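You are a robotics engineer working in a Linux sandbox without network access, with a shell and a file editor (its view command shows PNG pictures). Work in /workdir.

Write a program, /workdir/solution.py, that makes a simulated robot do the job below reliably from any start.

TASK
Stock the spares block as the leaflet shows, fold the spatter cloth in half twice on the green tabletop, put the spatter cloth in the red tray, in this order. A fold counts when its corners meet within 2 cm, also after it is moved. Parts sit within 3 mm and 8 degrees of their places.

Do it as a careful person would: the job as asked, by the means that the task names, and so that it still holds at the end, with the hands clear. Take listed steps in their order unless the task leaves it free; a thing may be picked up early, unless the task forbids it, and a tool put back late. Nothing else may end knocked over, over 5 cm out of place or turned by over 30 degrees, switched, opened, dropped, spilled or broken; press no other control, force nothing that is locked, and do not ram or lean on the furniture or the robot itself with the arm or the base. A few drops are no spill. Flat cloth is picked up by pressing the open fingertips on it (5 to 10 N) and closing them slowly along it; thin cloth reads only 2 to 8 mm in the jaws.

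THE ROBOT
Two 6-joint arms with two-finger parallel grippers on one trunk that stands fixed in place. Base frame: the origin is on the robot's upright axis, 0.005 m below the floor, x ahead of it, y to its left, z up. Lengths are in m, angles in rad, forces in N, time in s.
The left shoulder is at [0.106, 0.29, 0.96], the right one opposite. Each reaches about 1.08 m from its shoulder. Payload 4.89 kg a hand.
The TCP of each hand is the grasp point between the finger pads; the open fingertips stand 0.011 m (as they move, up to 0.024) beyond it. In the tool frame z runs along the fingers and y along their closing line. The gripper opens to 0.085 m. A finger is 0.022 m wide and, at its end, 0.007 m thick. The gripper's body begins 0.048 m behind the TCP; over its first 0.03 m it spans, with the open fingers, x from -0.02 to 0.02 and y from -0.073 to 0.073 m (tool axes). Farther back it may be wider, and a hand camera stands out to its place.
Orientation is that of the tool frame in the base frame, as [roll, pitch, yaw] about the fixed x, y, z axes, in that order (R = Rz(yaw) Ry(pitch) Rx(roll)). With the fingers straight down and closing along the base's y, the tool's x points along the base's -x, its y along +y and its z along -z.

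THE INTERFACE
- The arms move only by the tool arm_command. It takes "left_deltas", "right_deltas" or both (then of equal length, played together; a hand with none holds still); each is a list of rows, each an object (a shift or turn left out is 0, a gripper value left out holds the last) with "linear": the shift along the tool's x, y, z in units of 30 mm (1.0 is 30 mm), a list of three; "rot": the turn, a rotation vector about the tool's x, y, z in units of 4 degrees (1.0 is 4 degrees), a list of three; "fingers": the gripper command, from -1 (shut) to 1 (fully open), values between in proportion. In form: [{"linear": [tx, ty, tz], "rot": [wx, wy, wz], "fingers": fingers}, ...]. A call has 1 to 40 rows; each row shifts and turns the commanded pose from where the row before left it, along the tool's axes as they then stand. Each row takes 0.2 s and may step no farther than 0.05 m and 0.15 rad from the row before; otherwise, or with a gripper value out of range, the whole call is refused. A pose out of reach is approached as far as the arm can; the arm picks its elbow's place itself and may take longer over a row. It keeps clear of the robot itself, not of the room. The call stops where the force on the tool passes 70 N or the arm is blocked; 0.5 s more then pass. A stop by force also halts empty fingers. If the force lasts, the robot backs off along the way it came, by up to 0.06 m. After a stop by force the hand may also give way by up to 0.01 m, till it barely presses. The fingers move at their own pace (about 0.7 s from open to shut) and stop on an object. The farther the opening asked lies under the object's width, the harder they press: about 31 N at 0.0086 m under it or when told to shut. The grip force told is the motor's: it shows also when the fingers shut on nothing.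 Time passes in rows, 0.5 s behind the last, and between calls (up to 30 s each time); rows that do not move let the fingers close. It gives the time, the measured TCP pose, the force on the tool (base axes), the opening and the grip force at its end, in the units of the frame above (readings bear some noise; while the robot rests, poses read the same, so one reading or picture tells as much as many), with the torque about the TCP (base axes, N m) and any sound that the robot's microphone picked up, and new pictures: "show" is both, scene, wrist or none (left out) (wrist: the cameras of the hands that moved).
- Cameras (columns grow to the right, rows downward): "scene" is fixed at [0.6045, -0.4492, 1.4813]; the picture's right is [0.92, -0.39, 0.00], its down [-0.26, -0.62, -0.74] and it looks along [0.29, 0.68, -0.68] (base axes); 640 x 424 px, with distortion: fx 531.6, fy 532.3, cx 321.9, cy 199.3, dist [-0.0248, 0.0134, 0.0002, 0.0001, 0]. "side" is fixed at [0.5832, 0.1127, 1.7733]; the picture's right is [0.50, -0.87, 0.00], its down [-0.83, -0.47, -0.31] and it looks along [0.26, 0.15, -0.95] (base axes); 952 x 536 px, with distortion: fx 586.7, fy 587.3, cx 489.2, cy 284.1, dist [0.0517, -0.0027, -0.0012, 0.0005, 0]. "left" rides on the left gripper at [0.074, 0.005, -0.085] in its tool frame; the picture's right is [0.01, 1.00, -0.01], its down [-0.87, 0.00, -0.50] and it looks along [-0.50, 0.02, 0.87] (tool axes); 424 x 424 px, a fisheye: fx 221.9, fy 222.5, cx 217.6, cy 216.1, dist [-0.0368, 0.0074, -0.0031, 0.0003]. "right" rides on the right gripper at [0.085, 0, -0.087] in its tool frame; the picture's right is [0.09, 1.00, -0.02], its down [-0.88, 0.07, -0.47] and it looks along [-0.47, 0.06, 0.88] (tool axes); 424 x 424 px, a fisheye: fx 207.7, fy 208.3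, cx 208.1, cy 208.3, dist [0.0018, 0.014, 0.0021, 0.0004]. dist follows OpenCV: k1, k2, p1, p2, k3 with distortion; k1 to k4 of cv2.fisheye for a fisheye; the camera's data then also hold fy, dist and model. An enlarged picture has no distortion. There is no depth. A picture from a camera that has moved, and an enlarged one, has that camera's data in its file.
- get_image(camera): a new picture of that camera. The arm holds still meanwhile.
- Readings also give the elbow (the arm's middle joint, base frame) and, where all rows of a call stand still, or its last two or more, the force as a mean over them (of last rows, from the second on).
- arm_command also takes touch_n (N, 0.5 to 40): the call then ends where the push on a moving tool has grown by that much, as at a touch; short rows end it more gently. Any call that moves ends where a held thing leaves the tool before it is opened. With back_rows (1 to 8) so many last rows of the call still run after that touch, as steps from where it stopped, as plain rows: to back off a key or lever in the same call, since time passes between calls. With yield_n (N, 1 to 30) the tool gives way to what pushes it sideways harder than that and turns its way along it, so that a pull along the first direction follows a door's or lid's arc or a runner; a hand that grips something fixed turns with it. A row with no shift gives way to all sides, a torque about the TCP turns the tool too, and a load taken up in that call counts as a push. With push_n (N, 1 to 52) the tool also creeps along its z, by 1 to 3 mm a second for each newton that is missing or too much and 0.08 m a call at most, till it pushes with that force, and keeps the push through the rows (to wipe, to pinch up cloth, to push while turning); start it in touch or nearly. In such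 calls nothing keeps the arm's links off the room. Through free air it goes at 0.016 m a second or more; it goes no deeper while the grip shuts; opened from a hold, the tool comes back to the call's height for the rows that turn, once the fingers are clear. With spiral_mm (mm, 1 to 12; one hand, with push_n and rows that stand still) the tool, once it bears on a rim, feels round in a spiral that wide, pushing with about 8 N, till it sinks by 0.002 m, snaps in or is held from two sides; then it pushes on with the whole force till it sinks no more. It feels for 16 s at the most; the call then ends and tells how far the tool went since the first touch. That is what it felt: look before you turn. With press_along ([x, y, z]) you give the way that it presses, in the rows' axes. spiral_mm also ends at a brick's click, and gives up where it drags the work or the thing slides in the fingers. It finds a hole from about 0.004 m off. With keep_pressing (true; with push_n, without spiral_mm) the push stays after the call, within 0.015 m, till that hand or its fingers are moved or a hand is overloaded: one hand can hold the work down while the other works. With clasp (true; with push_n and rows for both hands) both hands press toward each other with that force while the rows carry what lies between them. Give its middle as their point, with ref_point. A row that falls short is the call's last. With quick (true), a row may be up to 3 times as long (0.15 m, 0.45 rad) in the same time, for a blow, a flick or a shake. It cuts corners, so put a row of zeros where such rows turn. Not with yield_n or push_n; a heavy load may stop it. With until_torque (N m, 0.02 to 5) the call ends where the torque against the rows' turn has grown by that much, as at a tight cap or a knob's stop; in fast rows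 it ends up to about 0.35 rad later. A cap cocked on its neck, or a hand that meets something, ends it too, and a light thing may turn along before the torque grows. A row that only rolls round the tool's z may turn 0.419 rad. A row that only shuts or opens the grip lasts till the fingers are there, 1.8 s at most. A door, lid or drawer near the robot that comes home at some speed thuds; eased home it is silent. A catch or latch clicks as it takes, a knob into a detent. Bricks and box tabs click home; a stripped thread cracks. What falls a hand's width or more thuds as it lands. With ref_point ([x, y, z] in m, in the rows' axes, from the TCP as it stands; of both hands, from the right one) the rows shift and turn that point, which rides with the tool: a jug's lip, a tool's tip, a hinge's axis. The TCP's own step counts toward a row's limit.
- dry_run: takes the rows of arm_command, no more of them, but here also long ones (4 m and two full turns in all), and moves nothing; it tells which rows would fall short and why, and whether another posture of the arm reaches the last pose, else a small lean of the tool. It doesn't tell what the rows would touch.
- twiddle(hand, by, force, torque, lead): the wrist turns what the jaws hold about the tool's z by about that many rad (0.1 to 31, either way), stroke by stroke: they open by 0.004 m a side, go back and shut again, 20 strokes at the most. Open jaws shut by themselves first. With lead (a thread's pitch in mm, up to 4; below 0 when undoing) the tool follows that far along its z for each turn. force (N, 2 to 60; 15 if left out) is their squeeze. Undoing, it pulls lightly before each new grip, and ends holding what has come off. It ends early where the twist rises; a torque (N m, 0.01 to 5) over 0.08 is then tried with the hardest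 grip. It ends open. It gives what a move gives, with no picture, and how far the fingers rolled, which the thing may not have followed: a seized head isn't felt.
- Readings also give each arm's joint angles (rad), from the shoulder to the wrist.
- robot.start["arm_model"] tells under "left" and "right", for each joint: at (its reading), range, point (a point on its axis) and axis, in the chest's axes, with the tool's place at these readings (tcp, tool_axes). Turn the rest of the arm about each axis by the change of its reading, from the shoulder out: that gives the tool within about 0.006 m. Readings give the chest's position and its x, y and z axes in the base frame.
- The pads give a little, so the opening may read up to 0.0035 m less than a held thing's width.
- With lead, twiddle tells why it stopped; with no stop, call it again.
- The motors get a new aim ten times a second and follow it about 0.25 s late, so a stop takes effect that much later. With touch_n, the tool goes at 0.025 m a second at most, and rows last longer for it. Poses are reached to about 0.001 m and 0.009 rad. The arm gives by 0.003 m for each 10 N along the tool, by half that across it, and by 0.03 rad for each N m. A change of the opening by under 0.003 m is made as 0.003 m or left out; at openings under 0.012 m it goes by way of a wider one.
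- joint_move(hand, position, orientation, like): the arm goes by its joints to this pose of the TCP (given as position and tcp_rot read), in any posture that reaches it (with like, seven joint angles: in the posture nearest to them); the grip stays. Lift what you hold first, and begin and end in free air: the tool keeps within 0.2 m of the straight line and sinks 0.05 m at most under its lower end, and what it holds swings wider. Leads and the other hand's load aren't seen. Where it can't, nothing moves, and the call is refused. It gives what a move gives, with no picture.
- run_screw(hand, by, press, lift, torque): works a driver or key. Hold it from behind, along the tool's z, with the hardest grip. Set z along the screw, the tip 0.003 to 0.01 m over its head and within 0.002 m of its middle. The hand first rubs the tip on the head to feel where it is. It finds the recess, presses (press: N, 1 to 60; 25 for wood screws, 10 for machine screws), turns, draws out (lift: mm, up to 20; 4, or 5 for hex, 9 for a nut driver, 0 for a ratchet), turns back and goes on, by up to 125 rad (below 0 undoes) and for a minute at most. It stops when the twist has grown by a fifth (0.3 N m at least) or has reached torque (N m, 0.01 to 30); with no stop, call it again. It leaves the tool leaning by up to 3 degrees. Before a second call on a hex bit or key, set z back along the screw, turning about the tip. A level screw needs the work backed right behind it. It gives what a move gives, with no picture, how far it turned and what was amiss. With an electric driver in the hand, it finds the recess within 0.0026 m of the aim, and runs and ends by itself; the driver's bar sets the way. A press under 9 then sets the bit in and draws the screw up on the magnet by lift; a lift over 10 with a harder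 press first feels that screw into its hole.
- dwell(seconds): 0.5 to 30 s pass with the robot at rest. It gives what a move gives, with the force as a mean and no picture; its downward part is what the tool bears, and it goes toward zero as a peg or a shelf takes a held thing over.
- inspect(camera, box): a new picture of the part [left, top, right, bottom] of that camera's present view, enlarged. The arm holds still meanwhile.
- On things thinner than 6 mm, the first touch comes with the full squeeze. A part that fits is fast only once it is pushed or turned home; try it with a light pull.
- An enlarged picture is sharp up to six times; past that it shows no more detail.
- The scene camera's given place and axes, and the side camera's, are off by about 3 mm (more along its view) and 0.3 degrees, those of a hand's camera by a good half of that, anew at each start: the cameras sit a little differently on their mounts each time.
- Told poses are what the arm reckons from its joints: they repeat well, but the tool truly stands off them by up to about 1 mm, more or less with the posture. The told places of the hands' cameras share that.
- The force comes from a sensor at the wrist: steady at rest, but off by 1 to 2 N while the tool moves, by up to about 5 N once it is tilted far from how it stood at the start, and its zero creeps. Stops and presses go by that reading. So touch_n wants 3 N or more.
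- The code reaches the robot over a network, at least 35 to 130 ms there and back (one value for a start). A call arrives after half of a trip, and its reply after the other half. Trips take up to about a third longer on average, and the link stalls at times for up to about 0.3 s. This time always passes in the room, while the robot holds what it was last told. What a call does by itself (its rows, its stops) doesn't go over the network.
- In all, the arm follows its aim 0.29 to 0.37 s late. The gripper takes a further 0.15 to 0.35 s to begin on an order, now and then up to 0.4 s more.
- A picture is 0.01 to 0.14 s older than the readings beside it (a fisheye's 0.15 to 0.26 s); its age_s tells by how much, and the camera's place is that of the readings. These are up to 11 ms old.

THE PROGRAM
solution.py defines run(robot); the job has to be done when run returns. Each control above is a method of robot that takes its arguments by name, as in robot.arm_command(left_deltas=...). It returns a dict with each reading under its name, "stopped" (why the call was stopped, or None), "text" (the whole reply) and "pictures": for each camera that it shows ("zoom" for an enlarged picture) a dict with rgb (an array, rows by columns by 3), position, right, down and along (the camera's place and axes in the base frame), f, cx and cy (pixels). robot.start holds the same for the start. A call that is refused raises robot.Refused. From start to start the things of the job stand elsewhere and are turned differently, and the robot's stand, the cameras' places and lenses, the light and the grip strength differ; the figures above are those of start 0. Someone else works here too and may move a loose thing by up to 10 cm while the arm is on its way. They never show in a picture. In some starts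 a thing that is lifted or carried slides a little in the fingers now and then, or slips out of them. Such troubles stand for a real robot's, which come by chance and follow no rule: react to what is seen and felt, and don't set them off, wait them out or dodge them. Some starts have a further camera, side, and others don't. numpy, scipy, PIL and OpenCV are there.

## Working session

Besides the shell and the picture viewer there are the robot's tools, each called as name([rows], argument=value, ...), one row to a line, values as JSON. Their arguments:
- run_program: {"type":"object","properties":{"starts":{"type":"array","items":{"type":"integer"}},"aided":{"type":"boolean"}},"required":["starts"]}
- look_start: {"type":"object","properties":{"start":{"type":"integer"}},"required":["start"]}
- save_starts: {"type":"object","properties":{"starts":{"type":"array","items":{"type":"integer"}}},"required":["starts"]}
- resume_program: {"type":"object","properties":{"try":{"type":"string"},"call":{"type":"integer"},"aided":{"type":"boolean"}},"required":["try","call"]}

Start 0 reads:
time_s: 0.0
left_position: [0.535, 0.4459, 1.0015]
left_tcp_rot: [-3.141, 0.0, -3.14]
left_ft_force: [0.0, 0.0, 0.0]
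left_moment: [0.0, 0.0, 0.0]
left_width: 0.0851
left_gripper_force: 0.2
left_joint angles: [-0.339, -0.021, 0.0, 1.962, 1.941, 1.571, -0.339]
left_elbow: [0.0539, 0.4099, 1.3848]
right_position: [0.5549, -0.0797, 1.0426]
right_tcp_rot: [3.139, 0.0, 3.141]
right_ft_force: [0.0, 0.0, 0.0]
right_moment: [0.0, 0.0, 0.0]
right_width: 0.0851
right_gripper_force: 0.1
right_joint angles: [0.377, 0.244, 0.0, 1.552, 1.798, 1.569, 0.375]
right_elbow: [0.1531, -0.376, 1.3719]
chest position: [-0.0, -0.0, 0.9601]
chest axes: [[1.0, 0.0002, 0.0], [-0.0002, 1.0, 0.0], [0.0, 0.0, 1.0]]
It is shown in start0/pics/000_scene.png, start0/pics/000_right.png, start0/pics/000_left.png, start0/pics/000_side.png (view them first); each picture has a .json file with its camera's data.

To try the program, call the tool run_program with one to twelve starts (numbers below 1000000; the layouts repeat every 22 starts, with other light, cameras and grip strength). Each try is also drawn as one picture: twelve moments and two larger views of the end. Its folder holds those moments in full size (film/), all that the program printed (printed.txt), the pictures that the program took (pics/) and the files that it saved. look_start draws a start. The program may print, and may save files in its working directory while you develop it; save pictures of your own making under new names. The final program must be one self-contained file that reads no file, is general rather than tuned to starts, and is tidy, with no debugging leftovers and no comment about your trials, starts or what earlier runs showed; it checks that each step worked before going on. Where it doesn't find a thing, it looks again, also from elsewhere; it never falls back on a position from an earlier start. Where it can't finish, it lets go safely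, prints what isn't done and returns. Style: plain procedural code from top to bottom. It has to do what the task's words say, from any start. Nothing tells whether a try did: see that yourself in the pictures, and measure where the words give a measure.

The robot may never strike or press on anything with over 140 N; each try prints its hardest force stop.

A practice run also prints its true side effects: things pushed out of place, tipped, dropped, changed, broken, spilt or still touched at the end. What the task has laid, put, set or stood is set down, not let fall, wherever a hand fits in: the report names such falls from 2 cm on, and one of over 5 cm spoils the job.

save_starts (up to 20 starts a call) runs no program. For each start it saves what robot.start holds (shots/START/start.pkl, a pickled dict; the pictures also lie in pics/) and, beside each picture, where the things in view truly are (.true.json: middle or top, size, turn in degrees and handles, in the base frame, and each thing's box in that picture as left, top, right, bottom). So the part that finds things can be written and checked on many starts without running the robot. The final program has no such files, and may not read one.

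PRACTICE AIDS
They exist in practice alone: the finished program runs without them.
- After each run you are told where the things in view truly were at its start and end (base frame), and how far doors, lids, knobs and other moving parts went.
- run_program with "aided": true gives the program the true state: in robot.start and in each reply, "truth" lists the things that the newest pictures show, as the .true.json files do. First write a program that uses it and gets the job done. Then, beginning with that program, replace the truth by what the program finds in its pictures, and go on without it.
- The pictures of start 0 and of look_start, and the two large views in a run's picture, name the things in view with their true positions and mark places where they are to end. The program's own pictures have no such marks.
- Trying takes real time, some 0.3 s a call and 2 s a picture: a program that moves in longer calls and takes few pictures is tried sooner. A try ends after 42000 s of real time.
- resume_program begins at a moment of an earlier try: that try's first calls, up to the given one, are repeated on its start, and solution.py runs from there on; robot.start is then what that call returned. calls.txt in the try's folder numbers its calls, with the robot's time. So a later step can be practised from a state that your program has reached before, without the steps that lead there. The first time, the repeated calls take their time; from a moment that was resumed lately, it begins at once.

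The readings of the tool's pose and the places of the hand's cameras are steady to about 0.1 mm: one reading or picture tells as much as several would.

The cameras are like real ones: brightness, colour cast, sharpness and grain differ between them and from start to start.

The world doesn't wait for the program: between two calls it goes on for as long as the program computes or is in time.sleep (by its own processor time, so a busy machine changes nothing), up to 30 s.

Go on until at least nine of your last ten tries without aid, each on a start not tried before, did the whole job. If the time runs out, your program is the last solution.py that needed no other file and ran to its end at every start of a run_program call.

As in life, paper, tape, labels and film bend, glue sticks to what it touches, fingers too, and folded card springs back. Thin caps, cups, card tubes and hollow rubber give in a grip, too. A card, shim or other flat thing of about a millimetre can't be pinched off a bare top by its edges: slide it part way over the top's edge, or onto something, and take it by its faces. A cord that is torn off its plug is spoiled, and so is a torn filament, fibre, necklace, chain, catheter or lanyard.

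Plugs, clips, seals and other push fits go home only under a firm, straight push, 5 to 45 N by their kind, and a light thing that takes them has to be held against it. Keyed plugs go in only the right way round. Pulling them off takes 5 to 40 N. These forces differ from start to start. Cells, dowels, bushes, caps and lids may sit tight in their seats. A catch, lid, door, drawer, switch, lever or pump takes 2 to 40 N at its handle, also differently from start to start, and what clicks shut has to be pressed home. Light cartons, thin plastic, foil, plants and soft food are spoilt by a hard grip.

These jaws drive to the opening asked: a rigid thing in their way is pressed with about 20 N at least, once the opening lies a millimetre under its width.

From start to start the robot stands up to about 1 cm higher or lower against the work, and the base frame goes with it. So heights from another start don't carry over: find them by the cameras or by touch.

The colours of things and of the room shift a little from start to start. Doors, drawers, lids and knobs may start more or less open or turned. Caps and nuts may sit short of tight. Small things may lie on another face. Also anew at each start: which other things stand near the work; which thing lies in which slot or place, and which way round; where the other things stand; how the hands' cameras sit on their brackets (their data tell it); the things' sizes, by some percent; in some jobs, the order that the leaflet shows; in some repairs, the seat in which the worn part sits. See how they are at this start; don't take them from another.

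```bash
cd /workdir && ls -laR . | head -50 && cat start0/pics/*.json && nproc && free -g && python3 -c "import cv2, numpy, scipy; print(cv2.__version__, numpy.__version__, scipy.__version__)"
```

```text
.:
total 16
drwxr-xr-x  4 agent agent 4096 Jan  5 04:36 .
drwxr-xr-x 22 root  root  4096 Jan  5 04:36 ..
drwxr-xr-x  2 agent agent 4096 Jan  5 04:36 pics
drwxr-xr-x  3 agent agent 4096 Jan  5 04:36 start0

./pics:
total 8
drwxr-xr-x 2 agent agent 4096 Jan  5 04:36 .
drwxr-xr-x 4 agent agent 4096 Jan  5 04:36 ..

./start0:
total 12
drwxr-xr-x 3 agent agent 4096 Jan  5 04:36 .
drwxr-xr-x 4 agent agent 4096 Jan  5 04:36 ..
drwxr-xr-x 2 agent agent 4096 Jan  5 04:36 pics

./start0/pics:
total 1668
drwxr-xr-x 2 agent agent   4096 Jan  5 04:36 .
drwxr-xr-x 3 agent agent   4096 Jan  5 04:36 ..
-rw-r--r-- 1 agent agent    272 Jan  1  1970 000_left.json
-rw-r--r-- 1 agent agent 246799 Jan  1  1970 000_left.png
-rw-r--r-- 1 agent agent    271 Jan  1  1970 000_right.json
-rw-r--r-- 1 agent agent 255713 Jan  1  1970 000_right.png
-rw-r--r-- 1 agent agent    277 Jan  1  1970 000_scene.json
-rw-r--r-- 1 agent agent 424662 Jan  1  1970 000_scene.png
-rw-r--r-- 1 agent agent    277 Jan  1  1970 000_side.json
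-rw-r--r-- 1 agent agent 747072 Jan  1  1970 000_side.png
{"position": [0.461, 0.4513, 1.087], "right": [-0.0134, 0.9998, 0.0152], "down": [0.8672, 0.004, 0.4979], "along": [0.4977, 0.0198, -0.8671], "f": 221.9, "cx": 217.6, "cy": 216.1, "fy": 222.5, "dist": [-0.0368, 0.0074, -0.0031, 0.0003], "model": "fisheye", "age_s": 0.245}{"position": [0.4708, -0.081, 1.1299], "right": [-0.0855, 0.9961, 0.0206], "down": [0.8806, 0.0659, 0.4692], "along": [0.466, 0.0583, -0.8828], "f": 207.7, "cx": 208.1, "cy": 208.3, "fy": 208.3, "dist": [0.0018, 0.014, 0.0021, 0.0004], "model": "fisheye", "age_s": 0.205}{"position": [0.6045, -0.4492, 1.4813], "right": [0.9214, -0.3887, 0.0], "down": [-0.2629, -0.6232, -0.7366], "along": [0.2863, 0.6786, -0.6764], "f": 531.6, "cx": 321.9, "cy": 199.3, "fy": 532.3, "dist": [-0.0248, 0.0134, 0.0002, 0.0001, 0], "model": "radial", "age_s": 0.119}{"position": [0.5832, 0.1127, 1.7733], "right": [0.4963, -0.8682, 0.0], "down": [-0.8268, -0.4726, -0.3051], "along": [0.2649, 0.1514, -0.9523], "f": 586.7, "cx": 489.2, "cy": 284.1, "fy": 587.3, "dist": [0.0517, -0.0027, -0.0012, 0.0005, 0], "model": "radial", "age_s": 0.112}2
               total        used        free      shared  buff/cache   available
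Mem:               3           0           3           0           0           3
Swap:              0           0           0
4.12.0 2.3.5 1.16.1
```

View /workdir/start0/pics/000_scene.png

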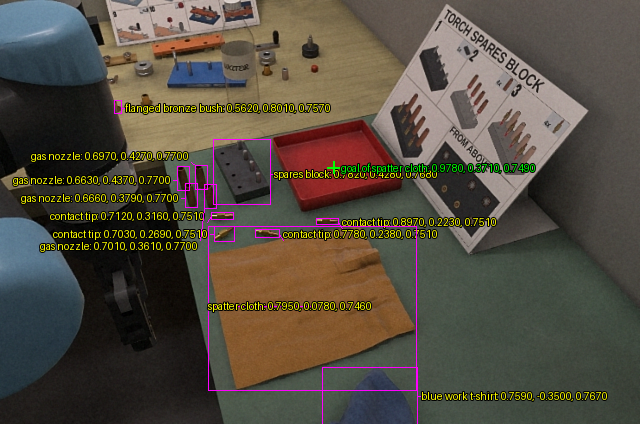

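View /workdir/start0/pics/000_side.png

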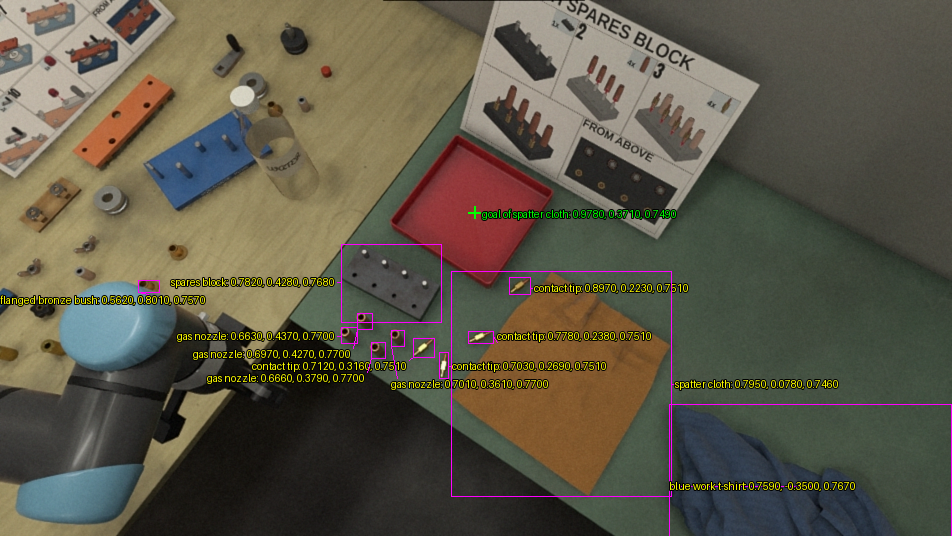

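View /workdir/start0/pics/000_left.png

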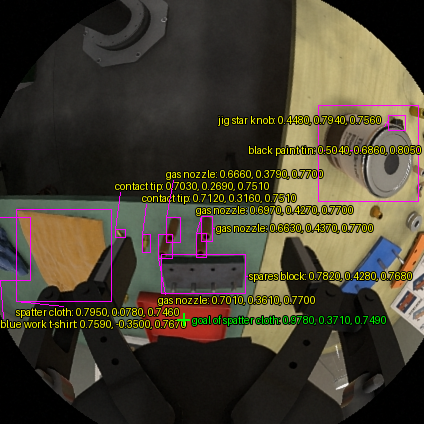

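View /workdir/start0/pics/000_right.png

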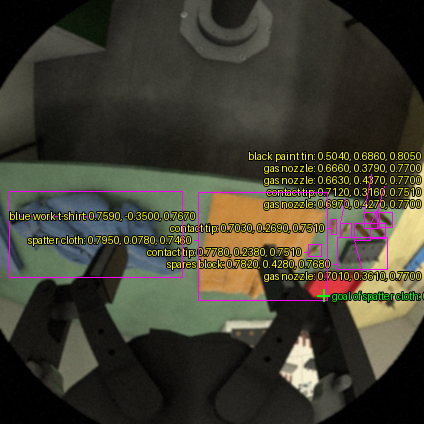

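save_starts(starts=[0,1,2,3,4,5,6,7,8,9,10,11,12,13,14,15,16,17,18,19])

```text
shots/0: start.pkl, pics/000_scene.true.json, pics/000_right.true.json, pics/000_left.true.json, pics/000_side.true.json
shots/1: start.pkl, pics/000_scene.true.json, pics/000_right.true.json, pics/000_left.true.json, pics/000_side.true.json
shots/2: start.pkl, pics/000_scene.true.json, pics/000_right.true.json, pics/000_left.true.json, pics/000_side.true.json
shots/3: start.pkl, pics/000_scene.true.json, pics/000_right.true.json, pics/000_left.true.json, pics/000_side.true.json
shots/4: start.pkl, pics/000_scene.true.json, pics/000_right.true.json, pics/000_left.true.json, pics/000_side.true.json
shots/5: start.pkl, pics/000_scene.true.json, pics/000_right.true.json, pics/000_left.true.json, pics/000_side.true.json
shots/6: start.pkl, pics/000_scene.true.json, pics/000_right.true.json, pics/000_left.true.json, pics/000_side.true.json
shots/7: start.pkl, pics/000_scene.true.json, pics/000_right.true.json, pics/000_left.true.json, pics/000_side.true.json
shots/8: start.pkl, pics/000_scene.true.json, pics/000_right.true.json, pics/000_left.true.json, pics/000_side.true.json
shots/9: start.pkl, pics/000_scene.true.json, pics/000_right.true.json, pics/000_left.true.json, pics/000_side.true.json
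shots/10: start.pkl, pics/000_scene.true.json, pics/000_right.true.json, pics/000_left.true.json, pics/000_side.true.json
shots/11: start.pkl, pics/000_scene.true.json, pics/000_right.true.json, pics/000_left.true.json, pics/000_side.true.json
shots/12: start.pkl, pics/000_scene.true.json, pics/000_right.true.json, pics/000_left.true.json, pics/000_side.true.json
shots/13: start.pkl, pics/000_scene.true.json, pics/000_right.true.json, pics/000_left.true.json, pics/000_side.true.json
shots/14: start.pkl, pics/000_scene.true.json, pics/000_right.true.json, pics/000_left.true.json, pics/000_side.true.json
shots/15: start.pkl, pics/000_scene.true.json, pics/000_right.true.json, pics/000_left.true.json, pics/000_side.true.json
shots/16: start.pkl, pics/000_scene.true.json, pics/000_right.true.json, pics/000_left.true.json, pics/000_side.true.json
shots/17: start.pkl, pics/000_scene.true.json, pics/000_right.true.json, pics/000_left.true.json, pics/000_side.true.json
shots/18: start.pkl, pics/000_scene.true.json, pics/000_right.true.json, pics/000_left.true.json, pics/000_side.true.json
shots/19: start.pkl, pics/000_scene.true.json, pics/000_right.true.json, pics/000_left.true.json, pics/000_side.true.json
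```

```bash
cd /workdir && ls shots/0 shots/0/pics && cat shots/0/pics/000_scene.true.json && echo && cat shots/0/pics/000_side.true.json && python3 -c "
import pickle
d=pickle.load(open('shots/0/start.pkl','rb'))
for k,v in d.items():
    if k=='pictures':
        for c,p in v.items(): print(c,{a:(b if a!='rgb' else b.shape) for a,b in p.items()})
    else: print(k,v)
"
```

```text
shots/0:
pics
start.pkl

shots/0/pics:
000_left.json
000_left.png
000_left.true.json
000_right.json
000_right.png
000_right.true.json
000_scene.json
000_scene.png
000_scene.true.json
000_side.json
000_side.png
000_side.true.json
{"time_s": 0.0, "things": [{"name": "spares block", "centre": [0.782, 0.428, 0.768], "size": [0.165, 0.073, 0.046], "yaw": -89.0, "tilt": 0, "foot_top_z": [0.745, 0.791], "box": [213, 139, 270, 204]}, {"name": "gas nozzle", "centre": [0.697, 0.427, 0.77], "size": [0.018, 0.018, 0.051], "yaw": 29.0, "tilt": 0, "foot_top_z": [0.745, 0.796], "box": [195, 165, 207, 189]}, {"name": "contact tip", "centre": [0.712, 0.316, 0.751], "size": [0.014, 0.012, 0.044], "yaw": 72.0, "tilt": 90, "foot_top_z": [0.745, 0.757], "box": [211, 212, 233, 219]}, {"name": "gas nozzle", "centre": [0.663, 0.437, 0.77], "size": [0.018, 0.018, 0.051], "yaw": 27.0, "tilt": 0, "foot_top_z": [0.745, 0.796], "box": [177, 166, 189, 190]}, {"name": "contact tip", "centre": [0.703, 0.269, 0.751], "size": [0.014, 0.012, 0.044], "yaw": 111.0, "tilt": 90, "foot_top_z": [0.745, 0.757], "box": [214, 226, 234, 241]}, {"name": "gas nozzle", "centre": [0.666, 0.379, 0.77], "size": [0.018, 0.018, 0.051], "yaw": 136.0, "tilt": 0, "foot_top_z": [0.745, 0.796], "box": [185, 183, 197, 207]}, {"name": "contact tip", "centre": [0.897, 0.223, 0.751], "size": [0.014, 0.012, 0.044], "yaw": 66.0, "tilt": 90, "foot_top_z":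 [0.745, 0.757], "box": [316, 218, 338, 224]}, {"name": "gas nozzle", "centre": [0.701, 0.361, 0.77], "size": [0.018, 0.018, 0.051], "yaw": 2.0, "tilt": 0, "foot_top_z": [0.745, 0.796], "box": [204, 184, 216, 208]}, {"name": "contact tip", "centre": [0.778, 0.238, 0.751], "size": [0.014, 0.012, 0.044], "yaw": 54.0, "tilt": 90, "foot_top_z": [0.745, 0.757], "box": [255, 229, 279, 237]}, {"name": "spatter cloth", "centre": [0.795, 0.078, 0.746], "corners": [[0.929, -0.058, 0.746], [0.948, 0.186, 0.746], [0.662, 0.23, 0.746], [0.636, -0.047, 0.747]], "top_z": 0.771, "own_corners": [[0.662, 0.23, 0.746], [0.636, -0.047, 0.747], [0.929, -0.058, 0.746], [0.948, 0.186, 0.746]], "lies_open": 0.96, "box": [208, 226, 416, 390]}, {"name": "green tabletop", "top": [0.943, -0.328, 0.745], "size": [1.724, 0.69], "yaw": -93.0}, {"name": "red tray", "top": [0.978, 0.371, 0.749], "size": [0.212, 0.212], "yaw": -94.0}, {"name": "black paint tin", "centre": [0.504, 0.686, 0.805], "size": [0.106, 0.106, 0.121], "yaw": 22.0, "tilt": 0, "foot_top_z": [0.745, 0.866]}, {"name": "blue work t-shirt", "centre": [0.759, -0.35, 0.767], "corners": [[0.726, -0.6, 0.764], [0.791, -0.587, 0.766], [0.836, -0.105, 0.775], [0.691, -0.17, 0.747]], "top_z": 0.824, "own_corners": [[0.843, -0.156, 0.746], [0.759, -0.292, 0.746], [0.872, -0.389, 0.757], [0.841, -0.227, 0.761]], "lies_open": 0.23, "neck": [0.765, -0.512, 0.786], "box": [322, 367, 417, 428]}, {"name": "jig star knob", "centre": [0.448, 0.794, 0.756], "size": [0.032, 0.03, 0.023], "yaw": 154.0, "tilt": 0, "foot_top_z": [0.745, 0.768]}, {"name": "flanged bronze bush", "centre": [0.562, 0.801, 0.757], "size": [0.03, 0.028, 0.025], "yaw": 23.0, "tilt": 0, "foot_top_z": [0.745, 0.77], "box": [114, 100, 121, 113]}]}
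{"time_s": 0.0, "things": [{"name": "spares block", "centre": [0.782, 0.428, 0.768], "size": [0.165, 0.073, 0.046], "yaw": -89.0, "tilt": 0, "foot_top_z": [0.745, 0.791], "box": [341, 244, 441, 322]}, {"name": "gas nozzle", "centre": [0.697, 0.427, 0.77], "size": [0.018, 0.018, 0.051], "yaw": 29.0, "tilt": 0, "foot_top_z": [0.745, 0.796], "box": [357, 313, 372, 329]}, {"name": "contact tip", "centre": [0.712, 0.316, 0.751], "size": [0.014, 0.012, 0.044], "yaw": 72.0, "tilt": 90, "foot_top_z": [0.745, 0.757], "box": [413, 338, 434, 357]}, {"name": "gas nozzle", "centre": [0.663, 0.437, 0.77], "size": [0.018, 0.018, 0.051], "yaw": 27.0, "tilt": 0, "foot_top_z": [0.745, 0.796], "box": [341, 327, 357, 343]}, {"name": "contact tip", "centre": [0.703, 0.269, 0.751], "size": [0.014, 0.012, 0.044], "yaw": 111.0, "tilt": 90, "foot_top_z": [0.745, 0.757], "box": [439, 352, 448, 378]}, {"name": "gas nozzle", "centre": [0.666, 0.379, 0.77], "size": [0.018, 0.018, 0.051], "yaw": 136.0, "tilt": 0, "foot_top_z": [0.745, 0.796], "box": [371, 342, 385, 358]}, {"name": "contact tip", "centre": [0.897, 0.223, 0.751], "size": [0.014, 0.012, 0.044], "yaw": 66.0, "tilt": 90, "foot_top_z": [0.745, 0.757], "box": [509, 277, 530, 294]}, {"name": "gas nozzle", "centre": [0.701, 0.361, 0.77], "size": [0.018, 0.018, 0.051], "yaw": 2.0, "tilt": 0, "foot_top_z": [0.745, 0.796], "box": [391, 330, 404, 346]}, {"name": "contact tip", "centre": [0.778, 0.238, 0.751], "size": [0.014, 0.012, 0.044], "yaw": 54.0, "tilt": 90, "foot_top_z": [0.745, 0.757], "box": [468, 331, 493, 343]}, {"name": "spatter cloth", "centre": [0.795, 0.078, 0.746], "corners": [[0.929, -0.058, 0.746], [0.948, 0.186, 0.746], [0.662, 0.23, 0.746], [0.636, -0.047, 0.747]], "top_z": 0.771, "own_corners": [[0.662, 0.23, 0.746], [0.636,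 -0.047, 0.747], [0.929, -0.058, 0.746], [0.948, 0.186, 0.746]], "lies_open": 0.96, "box": [451, 271, 671, 496]}, {"name": "green tabletop", "top": [0.943, -0.328, 0.745], "size": [1.724, 0.69], "yaw": -93.0}, {"name": "red tray", "top": [0.978, 0.371, 0.749], "size": [0.212, 0.212], "yaw": -94.0}, {"name": "black paint tin", "centre": [0.504, 0.686, 0.805], "size": [0.106, 0.106, 0.121], "yaw": 22.0, "tilt": 0, "foot_top_z": [0.745, 0.866]}, {"name": "blue work t-shirt", "centre": [0.759, -0.35, 0.767], "corners": [[0.726, -0.6, 0.764], [0.791, -0.587, 0.766], [0.836, -0.105, 0.775], [0.691, -0.17, 0.747]], "top_z": 0.824, "own_corners": [[0.843, -0.156, 0.746], [0.759, -0.292, 0.746], [0.872, -0.389, 0.757], [0.841, -0.227, 0.761]], "lies_open": 0.23, "neck": [0.765, -0.512, 0.786], "box": [669, 404, 951, 574]}, {"name": "jig star knob", "centre": [0.448, 0.794, 0.756], "size": [0.032, 0.03, 0.023], "yaw": 154.0, "tilt": 0, "foot_top_z": [0.745, 0.768]}, {"name": "flanged bronze bush", "centre": [0.562, 0.801, 0.757], "size": [0.03, 0.028, 0.025], "yaw": 23.0, "tilt": 0, "foot_top_z": [0.745, 0.77], "box": [138, 280, 159, 292]}]}stopped None
text time_s: 0.0
left_position: [0.535, 0.4459, 1.0015]
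left_tcp_rot: [-3.141, 0.0, -3.14]
left_ft_force: [0.0, 0.0, 0.0]
left_moment: [0.0, 0.0, 0.0]
left_width: 0.0851
left_gripper_force: 0.2
left_joint angles: [-0.339, -0.021, 0.0, 1.962, 1.941, 1.571, -0.339]
left_elbow: [0.0539, 0.4099, 1.3848]
right_position: [0.5549, -0.0797, 1.0426]
right_tcp_rot: [3.139, 0.0, 3.141]
right_ft_force: [0.0, 0.0, 0.0]
right_moment: [0.0, 0.0, 0.0]
right_width: 0.0851
right_gripper_force: 0.1
right_joint angles: [0.377, 0.244, 0.0, 1.552, 1.798, 1.569, 0.375]
right_elbow: [0.1531, -0.376, 1.3719]
chest position: [-0.0, -0.0, 0.9601]
chest axes: [[1.0, 0.0002, 0.0], [-0.0002, 1.0, 0.0], [0.0, 0.0, 1.0]]
time_s 0.0
left_position [0.535, 0.4459, 1.0015]
left_tcp_rot [-3.141, 0.0, -3.14]
left_ft_force [0.0, 0.0, 0.0]
left_moment [0.0, 0.0, 0.0]
left_width 0.0851
left_gripper_force 0.2
left_joint angles [-0.339, -0.021, 0.0, 1.962, 1.941, 1.571, -0.339]
left_elbow [0.0539, 0.4099, 1.3848]
right_position [0.5549, -0.0797, 1.0426]
right_tcp_rot [3.139, 0.0, 3.141]
right_ft_force [0.0, 0.0, 0.0]
right_moment [0.0, 0.0, 0.0]
right_width 0.0851
right_gripper_force 0.1
right_joint angles [0.377, 0.244, 0.0, 1.552, 1.798, 1.569, 0.375]
right_elbow [0.1531, -0.376, 1.3719]
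chest position [-0.0, -0.0, 0.9601]
chest axes [[1.0, 0.0002, 0.0], [-0.0002, 1.0, 0.0], [0.0, 0.0, 1.0]]
scene {'position': array([ 0.6045, -0.4492,  1.4813]), 'right': array([ 0.9214, -0.3887,  0.    ]), 'down': array([-0.2629, -0.6232, -0.7366]), 'along': array([ 0.2863,  0.6786, -0.6764]), 'f': 531.6, 'cx': 321.9, 'cy': 199.3, 'fy': 532.3, 'dist': array([-0.0248,  0.0134,  0.0002,  0.0001,  0.    ]), 'model': 'radial', 'age_s': 0.119, 'rgb': (424, 640, 3)}
right {'position': array([ 0.4708, -0.081 ,  1.1299]), 'right': array([-0.0855,  0.9961,  0.0206]), 'down': array([0.8806, 0.0659, 0.4692]), 'along': array([ 0.466 ,  0.0583, -0.8828]), 'f': 207.7, 'cx': 208.1, 'cy': 208.3, 'fy': 208.3, 'dist': array([0.0018, 0.014 , 0.0021, 0.0004]), 'model': 'fisheye', 'age_s': 0.205, 'rgb': (424, 424, 3)}
left {'position': array([0.461 , 0.4513, 1.087 ]), 'right': array([-0.0134,  0.9998,  0.0152]), 'down': array([0.8672, 0.004 , 0.4979]), 'along': array([ 0.4977,  0.0198, -0.8671]), 'f': 221.9, 'cx': 217.6, 'cy': 216.1, 'fy': 222.5, 'dist': array([-0.0368,  0.0074, -0.0031,  0.0003]), 'model': 'fisheye', 'age_s': 0.245, 'rgb': (424, 424, 3)}
side {'position': array([0.5832, 0.1127, 1.7733]), 'right': array([ 0.4963, -0.8682,  0.    ]), 'down': array([-0.8268, -0.4726, -0.3051]), 'along': array([ 0.2649,  0.1514, -0.9523]), 'f': 586.7, 'cx': 489.2, 'cy': 284.1, 'fy': 587.3, 'dist': array([ 0.0517, -0.0027, -0.0012,  0.0005,  0.    ]), 'model': 'radial', 'age_s': 0.112, 'rgb': (536, 952, 3)}
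arm_model {'left': {'at': [-0.33947, -0.02129, 0.0, 1.96175, 1.94063, 1.57062, -0.33877], 'range': [[-2.96706, 2.96706], [-1.65806, 1.95477], [0.0, 0.0], [0.03491, 2.86234], [-1.15192, 4.76475], [-2.96706, 2.96706], [-3.05433, 3.05433]], 'point': [[0.06, 0.42, 0.0], [0.106, 0.2899, 0.0], [0.106, 0.2899, 0.0], [0.0538, 0.4104, 0.4249], [0.3985, 0.5321, 0.2833], [0.4408, 0.4123, 0.2833], [0.5351, 0.4456, 0.1833]], 'axis': [[0.0, 0.0, -1.0], [-0.333, 0.9429, 0.0], [0.0, 0.0, 0.0], [-0.333, 0.9429, 0.0], [0.333, -0.9429, 0.0], [0.9429, 0.333, 0.0002], [-0.0003, 0.0001, 1.0]], 'slides': [False, False, False, False, False, False, False], 'tcp': [0.5351, 0.4456, 0.0413], 'tool_axes': [[-1.0, -0.0007, -0.0003], [-0.0007, 1.0, -0.0001], [0.0003, -0.0001, -1.0]]}, 'right': {'at': [0.37647, 0.24487, 0.0, 1.5516, 1.79717, 1.56975, 0.37594], 'range': [[-2.96706, 2.96706], [-1.65806, 1.95477], [0.0, 0.0], [0.03491, 2.86234], [-1.15192, 4.76475], [-2.96706, 2.96706], [-3.05433, 3.05433]], 'point': [[0.06, -0.42, 0.0], [0.0093, -0.2917, 0.0], [0.0093, -0.2917, 0.0], [0.1532, -0.3756, 0.4123], [0.5085, -0.2351, 0.3247], [0.4618, -0.117, 0.3247], [0.5549, -0.0801, 0.2247]], 'axis': [[0.0, 0.0, 1.0], [-0.3677, 0.93, 0.0], [0.0, 0.0, 0.0], [-0.3677, 0.93, 0.0], [0.3677, -0.93, 0.0], [-0.93, -0.3677, -0.0008], [0.0004, 0.0013, -1.0]], 'slides': [False, False, False, False, False, False, False], 'tcp': [0.5549, -0.08, 0.0827], 'tool_axes': [[-1.0, -0.0005, -0.0004], [-0.0005, 1.0, 0.0013], [0.0004, 0.0013, -1.0]]}}
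```

save_starts(starts=[20,21,22,23,24,25,26,27,28,29,30,31,32,33,34,35,36,37,38,39])

```text
shots/20: start.pkl, pics/000_scene.true.json, pics/000_right.true.json, pics/000_left.true.json, pics/000_side.true.json
shots/21: start.pkl, pics/000_scene.true.json, pics/000_right.true.json, pics/000_left.true.json, pics/000_side.true.json
shots/22: start.pkl, pics/000_scene.true.json, pics/000_right.true.json, pics/000_left.true.json, pics/000_side.true.json
shots/23: start.pkl, pics/000_scene.true.json, pics/000_right.true.json, pics/000_left.true.json, pics/000_side.true.json
shots/24: start.pkl, pics/000_scene.true.json, pics/000_right.true.json, pics/000_left.true.json, pics/000_side.true.json
shots/25: start.pkl, pics/000_scene.true.json, pics/000_right.true.json, pics/000_left.true.json, pics/000_side.true.json
shots/26: start.pkl, pics/000_scene.true.json, pics/000_right.true.json, pics/000_left.true.json, pics/000_side.true.json
shots/27: start.pkl, pics/000_scene.true.json, pics/000_right.true.json, pics/000_left.true.json, pics/000_side.true.json
shots/28: start.pkl, pics/000_scene.true.json, pics/000_right.true.json, pics/000_left.true.json, pics/000_side.true.json
shots/29: start.pkl, pics/000_scene.true.json, pics/000_right.true.json, pics/000_left.true.json, pics/000_side.true.json
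shots/30: start.pkl, pics/000_scene.true.json, pics/000_right.true.json, pics/000_left.true.json, pics/000_side.true.json
shots/31: start.pkl, pics/000_scene.true.json, pics/000_right.true.json, pics/000_left.true.json, pics/000_side.true.json
shots/32: start.pkl, pics/000_scene.true.json, pics/000_right.true.json, pics/000_left.true.json, pics/000_side.true.json
shots/33: start.pkl, pics/000_scene.true.json, pics/000_right.true.json, pics/000_left.true.json, pics/000_side.true.json
shots/34: start.pkl, pics/000_scene.true.json, pics/000_right.true.json, pics/000_left.true.json, pics/000_side.true.json
shots/35: start.pkl, pics/000_scene.true.json, pics/000_right.true.json, pics/000_left.true.json, pics/000_side.true.json
shots/36: start.pkl, pics/000_scene.true.json, pics/000_right.true.json, pics/000_left.true.json, pics/000_side.true.json
shots/37: start.pkl, pics/000_scene.true.json, pics/000_right.true.json, pics/000_left.true.json, pics/000_side.true.json
shots/38: start.pkl, pics/000_scene.true.json, pics/000_right.true.json, pics/000_left.true.json, pics/000_side.true.json
shots/39: start.pkl, pics/000_scene.true.json, pics/000_right.true.json, pics/000_left.true.json, pics/000_side.true.json
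```

```bash
cd /workdir && mkdir -p tmp && cat > tmp/mont.py <<'E'
import cv2, numpy as np, sys
def mont(files,out,cols,scale=1.0):
    ims=[cv2.imread(f) for f in files]
    h=max(i.shape[0] for i in ims); w=max(i.shape[1] for i in ims)
    rows=(len(ims)+cols-1)//cols
    M=np.zeros((rows*h,cols*w,3),np.uint8)
    for k,i in enumerate(ims):
        i=i.copy()
        cv2.putText(i,files[k][-28:],(5,14),0,0.45,(0,255,255),1)
        M[(k//cols)*h:(k//cols)*h+i.shape[0],(k%cols)*w:(k%cols)*w+i.shape[1]]=i
    if scale!=1: M=cv2.resize(M,None,fx=scale,fy=scale,interpolation=cv2.INTER_AREA)
    cv2.imwrite(out,M)
if __name__=='__main__':
    mont(sys.argv[4:],sys.argv[1],int(sys.argv[2]),float(sys.argv[3]))
E
python3 tmp/mont.py tmp/m.png 3 0.8 shots/{1,2,3,4,5,6,7,8,9}/pics/000_scene.png
```

```text
(no output)
```

View /workdir/tmp/m.png

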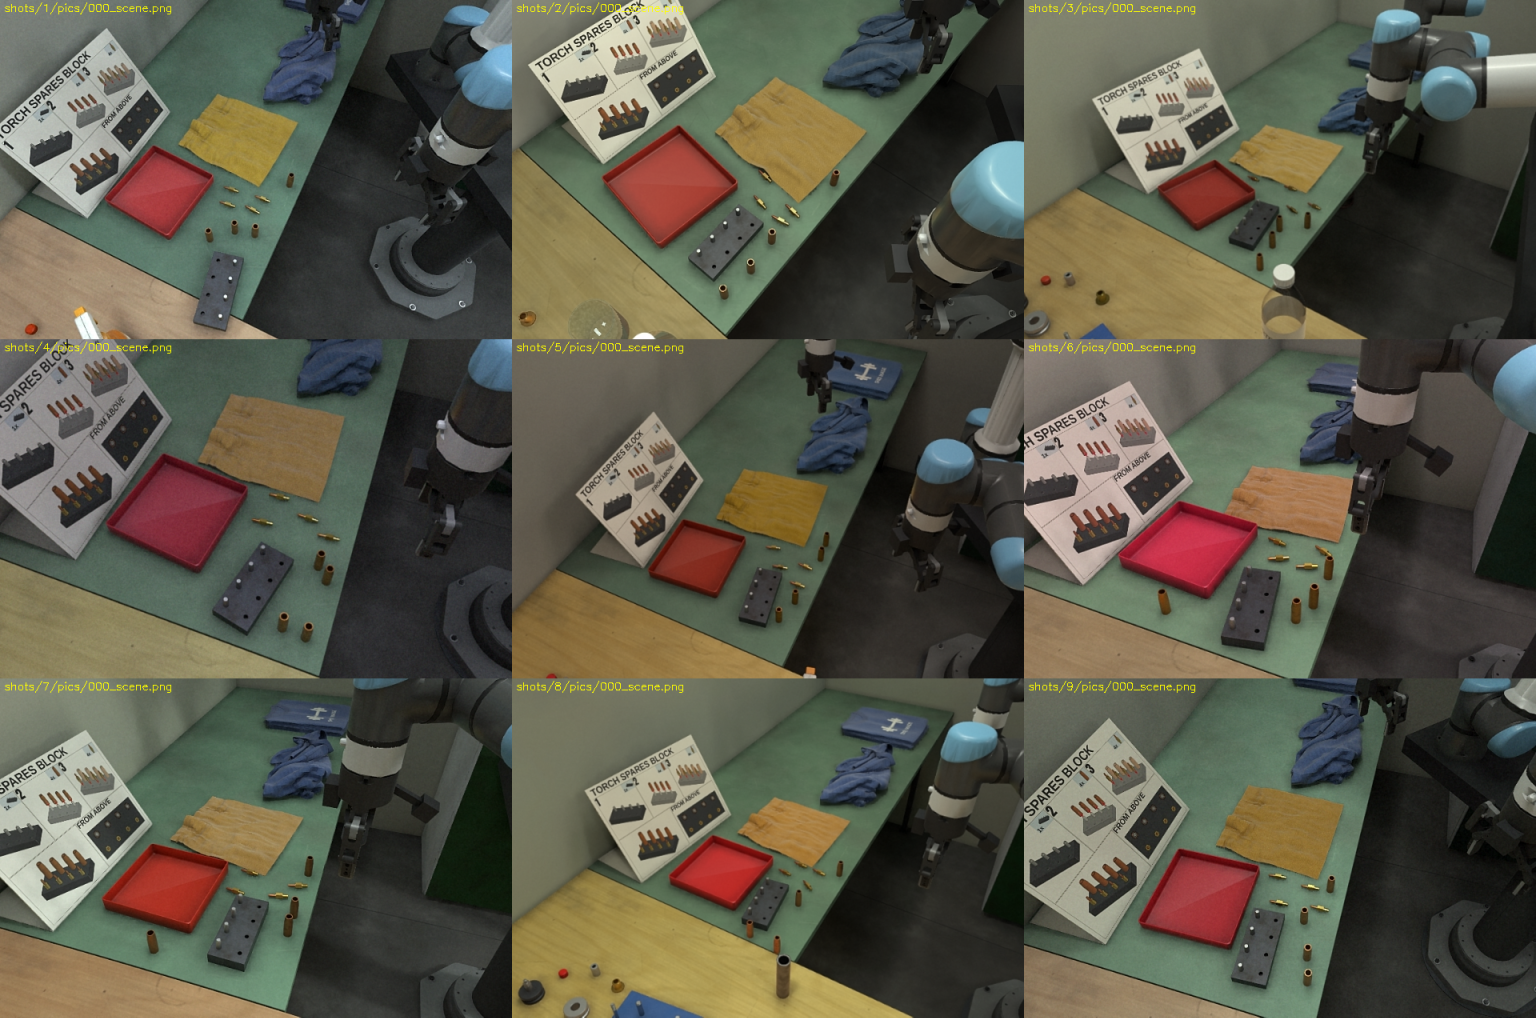

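```bash
cd /workdir && python3 tmp/mont.py tmp/m.png 3 0.8 shots/{10,11,12,13,14,15,16,17,18,19,20,21}/pics/000_scene.png
cat > tmp/truth.py <<'E'
import json,glob,pickle,os
def truth(s):
    out=[];seen=set()
    for f in sorted(glob.glob(f'/workdir/shots/{s}/pics/*.true.json')):
        for t in json.load(open(f))['things']:
            k=(t['name'],tuple(t.get('centre',t.get('top'))))
            if k not in seen: seen.add(k); out.append(t)
    return out
def start(s): return pickle.load(open(f'/workdir/shots/{s}/start.pkl','rb'))
E
cd tmp; python3 -c "
from truth import *
for s in range(24):
    T=truth(s); d=start(s)
    g=lambda n:[t for t in T if t['name']==n]
    b=g('spares block')[0]; tr=g('red tray')[0]; tb=g('green tabletop')[0]
    print(s,list(d['pictures']).count('side'),'blk',b['centre'],b['size'],b['yaw'],'tray',tr['top'],tr['size'],tr['yaw'],'tab',tb['top'],tb['yaw'])
    print('   noz',g('gas nozzle')[0]['size'],[(*t['centre'][:2],t['tilt']) for t in g('gas nozzle')],'tip',g('contact tip')[0]['size'],[(*t['centre'][:2],int(t['yaw']),t['tilt']) for t in g('contact tip')])
    c=g('spatter cloth')[0]; print('   cloth',[p[:2] for p in c['own_corners']],c['top_z'],c['lies_open'])
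" | tr -d ' ' 
```

```text
01blk[0.782,0.428,0.768][0.165,0.073,0.046]-89.0tray[0.978,0.371,0.749][0.212,0.212]-94.0tab[0.943,-0.328,0.745]-93.0
noz[0.018,0.018,0.051][(0.697,0.427,0),(0.663,0.437,0),(0.666,0.379,0),(0.701,0.361,0)]tip[0.014,0.012,0.044][(0.712,0.316,72,90),(0.703,0.269,111,90),(0.897,0.223,66,90),(0.778,0.238,54,90)]
cloth[[0.662,0.23],[0.636,-0.047],[0.929,-0.058],[0.948,0.186]]0.7710.96
11blk[0.92,0.103,0.768][0.172,0.076,0.048]63.0tray[1.023,-0.206,0.748][0.206,0.206]-134.0tab[0.611,-0.714,0.744]-129.0
noz[0.018,0.018,0.053][(0.85,-0.041,0),(0.801,-0.019,0),(0.665,-0.146,0),(0.918,-0.035,0)]tip[0.014,0.012,0.046][(0.79,-0.091,45,90),(0.754,-0.117,52,90),(0.852,-0.124,57,90),(0.832,-0.168,55,90)]
cloth[[0.753,-0.158],[0.566,-0.365],[0.794,-0.549],[0.955,-0.365]]0.770.97
21blk[0.831,-0.123,0.756][0.164,0.072,0.046]-128.0tray[0.971,-0.263,0.738][0.217,0.217]-135.0tab[0.562,-0.831,0.734]-128.0
noz[0.018,0.018,0.051][(0.589,-0.283,0),(0.776,-0.064,0),(0.828,-0.01,0),(0.734,-0.132,0)]tip[0.013,0.012,0.044][(0.715,-0.18,61,90),(0.688,-0.205,43,90),(0.762,-0.225,40,90),(0.752,-0.295,43,90)]
cloth[[0.673,-0.226],[0.494,-0.437],[0.729,-0.614],[0.883,-0.421]]0.7590.97
31blk[0.808,0.37,0.766][0.16,0.07,0.045]-88.0tray[0.994,0.322,0.748][0.196,0.196]-112.0tab[0.934,-0.369,0.744]-96.0
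noz[0.017,0.017,0.049][(0.734,0.411,0),(0.728,0.49,0),(0.744,0.35,0),(0.682,0.306,0)]tip[0.013,0.011,0.043][(0.747,0.266,69,90),(0.697,0.226,79,90),(0.792,0.183,87,90),(0.913,0.191,83,90)]
cloth[[0.741,0.181],[0.726,-0.097],[1.019,-0.097],[1.028,0.147]]0.770.97
41blk[0.802,0.411,0.761][0.168,0.074,0.047]-108.0tray[0.995,0.284,0.741][0.205,0.205]-102.0tab[0.924,-0.36,0.738]-95.0
noz[0.018,0.018,0.052][(0.691,0.477,0),(0.735,0.471,0),(0.693,0.332,0),(0.673,0.359,0)]tip[0.014,0.012,0.045][(0.685,0.263,88,90),(0.803,0.188,88,90),(0.823,0.262,90,90),(0.734,0.227,83,90)]
cloth[[0.718,0.18],[0.7,-0.098],[0.993,-0.101],[1.005,0.14]]0.7590.97
51blk[0.815,-0.185,0.763][0.162,0.071,0.045]-122.0tray[0.951,-0.359,0.744][0.197,0.197]-126.0tab[0.519,-0.874,0.74]-131.0
noz[0.017,0.017,0.05][(0.789,-0.11,0),(0.618,-0.265,0),(0.732,-0.149,0),(0.584,-0.312,0)]tip[0.013,0.012,0.043][(0.711,-0.198,51,90),(0.67,-0.249,45,90),(0.738,-0.267,60,90),(0.737,-0.34,65,90)]
cloth[[0.649,-0.318],[0.488,-0.546],[0.736,-0.702],[0.875,-0.5]]0.7660.97
61blk[0.719,0.531,0.768][0.174,0.077,0.049]-76.0tray[0.918,0.436,0.748][0.21,0.21]-91.0tab[0.963,-0.213,0.743]-87.0
noz[0.019,0.019,0.054][(0.635,0.521,0),(0.87,0.602,0),(0.617,0.475,0),(0.616,0.39,0)]tip[0.014,0.012,0.047][(0.665,0.384,114,90),(0.649,0.324,67,90),(0.731,0.386,118,90),(0.756,0.336,81,90)]
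cloth[[0.628,0.281],[0.667,0.005],[0.955,0.063],[0.916,0.305]]0.770.97
71blk[0.723,0.508,0.772][0.17,0.075,0.048]-87.0tray[0.925,0.445,0.752][0.203,0.203]-89.0tab[0.981,-0.21,0.748]-87.0
noz[0.018,0.018,0.053][(0.632,0.472,0),(0.634,0.42,0),(0.868,0.608,0),(0.638,0.276,0)]tip[0.014,0.012,0.046][(0.682,0.379,106,90),(0.65,0.33,110,90),(0.78,0.4,86,90),(0.772,0.326,87,90)]
cloth[[0.733,0.322],[0.711,0.044],[1.004,0.037],[1.02,0.281]]0.7740.97
81blk[0.845,0.504,0.758][0.164,0.072,0.046]-82.0tray[1.021,0.456,0.739][0.213,0.213]-89.0tab[1.048,-0.236,0.735]-90.0
noz[0.018,0.018,0.051][(0.745,0.622,0),(0.772,0.454,0),(0.722,0.286,0),(0.828,0.613,0)]tip[0.013,0.012,0.044][(0.782,0.377,59,90),(0.777,0.31,82,90),(0.865,0.361,82,90),(0.839,0.307,85,90)]
cloth[[0.805,0.298],[0.794,0.019],[1.088,0.024],[1.093,0.269]]0.7610.98
91blk[0.9,-0.182,0.76][0.17,0.075,0.048]-134.0tray[0.955,-0.365,0.74][0.211,0.211]-136.0tab[0.492,-0.818,0.736]-137.0
noz[0.018,0.018,0.053][(0.821,-0.109,0),(0.85,-0.063,0),(0.677,-0.228,0),(0.779,-0.188,0)]tip[0.014,0.012,0.046][(0.731,-0.196,43,90),(0.717,-0.257,46,90),(0.806,-0.259,46,90),(0.77,-0.327,48,90)]
cloth[[0.688,-0.268],[0.475,-0.448],[0.677,-0.661],[0.861,-0.499]]0.7620.97
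101blk[0.885,-0.13,0.767][0.18,0.079,0.05]-139.0tray[0.998,-0.279,0.746][0.217,0.217]-147.0tab[0.524,-0.8,0.742]-134.0
noz[0.019,0.019,0.056][(0.881,0.008,0),(0.565,-0.315,0),(0.823,-0.041,0),(0.917,-0.012,0)]tip[0.015,0.013,0.048][(0.753,-0.137,15,90),(0.716,-0.224,39,90),(0.78,-0.208,41,90),(0.801,-0.307,32,90)]
cloth[[0.697,-0.218],[0.506,-0.422],[0.731,-0.61],[0.895,-0.429]]0.7680.96
111blk[0.772,0.426,0.772][0.16,0.07,0.045]-98.0tray[0.967,0.364,0.754][0.218,0.218]-105.0tab[0.965,-0.3,0.75]-91.0
noz[0.017,0.017,0.05][(0.756,0.54,0),(0.719,0.472,0),(0.657,0.118,0),(0.66,0.378,0)]tip[0.013,0.011,0.043][(0.664,0.304,97,90),(0.686,0.268,87,90),(0.785,0.236,93,90),(0.757,0.307,105,90)]
cloth[[0.715,0.211],[0.719,-0.067],[1.011,-0.048],[1.004,0.197]]0.7760.97
121blk[0.92,-0.114,0.759][0.17,0.075,0.048]-119.0tray[1.036,-0.287,0.74][0.215,0.215]-134.0tab[0.543,-0.772,0.736]-134.0
noz[0.018,0.018,0.053][(0.983,-0.024,0),(0.809,-0.059,0),(0.852,-0.055,0),(0.784,-0.123,0)]tip[0.014,0.012,0.046][(0.779,-0.157,52,90),(0.747,-0.2,66,90),(0.834,-0.207,50,90),(0.837,-0.29,61,90)]
cloth[[0.731,-0.211],[0.533,-0.407],[0.751,-0.604],[0.921,-0.429]]0.7620.96
131blk[0.728,0.439,0.768][0.173,0.076,0.048]-98.0tray[0.947,0.424,0.748][0.206,0.206]-90.0tab[0.927,-0.293,0.744]-90.0
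noz[0.018,0.018,0.053][(0.624,0.36,0),(0.652,0.521,0),(0.645,0.394,0),(0.612,0.214,0)]tip[0.014,0.012,0.046][(0.666,0.316,98,90),(0.655,0.278,80,90),(0.731,0.322,87,90),(0.825,0.28,57,90)]
cloth[[0.654,0.216],[0.654,-0.062],[0.947,-0.047],[0.943,0.196]]0.770.96
141blk[0.893,-0.156,0.762][0.169,0.074,0.047]-139.0tray[1.006,-0.31,0.742][0.215,0.215]-130.0tab[0.538,-0.827,0.738]-132.0
noz[0.018,0.018,0.052][(0.739,-0.136,0),(0.777,-0.189,0),(0.835,-0.089,0),(0.781,-0.094,0)]tip[0.014,0.012,0.045][(0.726,-0.172,64,90),(0.719,-0.219,38,90),(0.83,-0.257,44,90),(0.818,-0.347,37,90)]
cloth[[0.705,-0.242],[0.515,-0.444],[0.74,-0.633],[0.904,-0.449]]0.7630.94
151blk[0.782,-0.24,0.769][0.165,0.073,0.046]-135.0tray[0.922,-0.366,0.75][0.202,0.202]-130.0tab[0.412,-0.887,0.746]-136.0
noz[0.018,0.018,0.051][(0.772,-0.102,0),(0.641,-0.229,0),(0.725,-0.141,0),(0.891,-0.177,0)]tip[0.014,0.012,0.044][(0.664,-0.276,39,90),(0.615,-0.279,35,90),(0.703,-0.33,47,90),(0.654,-0.357,45,90)]
cloth[[0.63,-0.337],[0.42,-0.52],[0.625,-0.731],[0.807,-0.567]]0.7730.97
161blk[0.74,0.445,0.756][0.163,0.072,0.046]-80.0tray[0.927,0.425,0.737][0.196,0.196]-87.0tab[0.922,-0.259,0.733]-91.0
noz[0.017,0.017,0.051][(0.694,0.599,0),(0.637,0.388,0),(0.612,0.255,0),(0.644,0.514,0)]tip[0.013,0.012,0.044][(0.632,0.348,108,90),(0.678,0.291,105,90),(0.818,0.295,73,90),(0.746,0.287,85,90)]
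cloth[[0.706,0.261],[0.711,-0.018],[1.004,0.003],[0.996,0.247]]0.760.97
171blk[0.799,0.39,0.761][0.158,0.069,0.044]-99.0tray[0.975,0.35,0.743][0.207,0.207]-104.0tab[0.932,-0.325,0.739]-94.0
noz[0.017,0.017,0.049][(0.689,0.375,0),(0.685,0.497,0),(0.727,0.402,0),(0.657,0.259,0)]tip[0.013,0.011,0.042][(0.697,0.318,111,90),(0.705,0.25,76,90),(0.798,0.281,85,90),(0.773,0.243,99,90)]
cloth[[0.654,0.213],[0.639,-0.065],[0.932,-0.064],[0.941,0.178]]0.7660.96
181blk[0.798,0.404,0.77][0.17,0.075,0.048]-107.0tray[1.009,0.325,0.75][0.215,0.215]-96.0tab[0.935,-0.363,0.746]-96.0
noz[0.018,0.018,0.053][(0.738,0.516,0),(0.717,0.438,0),(0.672,0.19,0),(0.696,0.332,0)]tip[0.014,0.012,0.046][(0.75,0.26,79,90),(0.701,0.223,79,90),(0.827,0.277,89,90),(0.811,0.245,88,90)]
cloth[[0.689,0.194],[0.648,-0.081],[0.94,-0.108],[0.972,0.134]]0.7720.98
191blk[0.733,0.531,0.758][0.161,0.071,0.045]-79.0tray[0.934,0.495,0.739][0.203,0.203]-81.0tab[0.991,-0.169,0.736]-83.0
noz[0.017,0.017,0.05][(0.587,0.34,0),(0.631,0.586,0),(0.588,0.614,0),(0.615,0.537,0)]tip[0.013,0.011,0.043][(0.639,0.408,134,90),(0.667,0.354,106,90),(0.798,0.389,110,90),(0.739,0.359,96,90)]
cloth[[0.661,0.305],[0.701,0.029],[0.989,0.087],[0.95,0.329]]0.7620.97
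201blk[0.898,-0.146,0.767][0.156,0.069,0.044]-116.0tray[1.004,-0.313,0.749][0.198,0.198]-156.0tab[0.538,-0.833,0.745]-132.0
noz[0.017,0.017,0.048][(0.838,-0.044,0),(0.816,-0.138,0),(0.736,-0.144,0),(0.999,-0.095,0)]tip[0.013,0.011,0.042][(0.76,-0.191,43,90),(0.744,-0.296,49,90),(0.82,-0.242,49,90),(0.743,-0.239,36,90)]
cloth[[0.66,-0.245],[0.473,-0.451],[0.701,-0.636],[0.863,-0.451]]0.7710.96
211blk[0.836,-0.181,0.755][0.163,0.072,0.046]-157.0tray[0.963,-0.398,0.736][0.217,0.217]-129.0tab[0.462,-0.828,0.732]-140.0
noz[0.018,0.018,0.051][(0.841,-0.101,0),(0.699,-0.195,0),(0.903,-0.068,0),(0.992,-0.159,0)]tip[0.013,0.012,0.044][(0.743,-0.232,34,90),(0.687,-0.25,32,90),(0.808,-0.277,31,90),(0.748,-0.311,66,90)]
cloth[[0.735,-0.324],[0.52,-0.501],[0.719,-0.717],[0.905,-0.558]]0.7580.98
221blk[0.782,0.428,0.768][0.165,0.073,0.046]-89.0tray[0.978,0.371,0.749][0.212,0.212]-94.0tab[0.943,-0.328,0.745]-93.0
noz[0.018,0.018,0.051][(0.697,0.427,0),(0.663,0.437,0),(0.666,0.379,0),(0.701,0.361,0)]tip[0.014,0.012,0.044][(0.712,0.316,72,90),(0.703,0.269,111,90),(0.897,0.223,66,90),(0.778,0.238,54,90)]
cloth[[0.662,0.23],[0.636,-0.047],[0.929,-0.058],[0.948,0.186]]0.7710.96
231blk[0.92,0.102,0.768][0.172,0.076,0.048]63.0tray[1.023,-0.207,0.748][0.206,0.206]-134.0tab[0.611,-0.715,0.744]-129.0
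noz[0.018,0.018,0.053][(0.85,-0.041,0),(0.801,-0.019,0),(0.665,-0.146,0),(0.918,-0.035,0)]tip[0.014,0.012,0.046][(0.79,-0.091,45,90),(0.754,-0.118,52,90),(0.852,-0.124,57,90),(0.832,-0.169,55,90)]
cloth[[0.753,-0.158],[0.565,-0.365],[0.793,-0.55],[0.955,-0.365]]0.770.97
```

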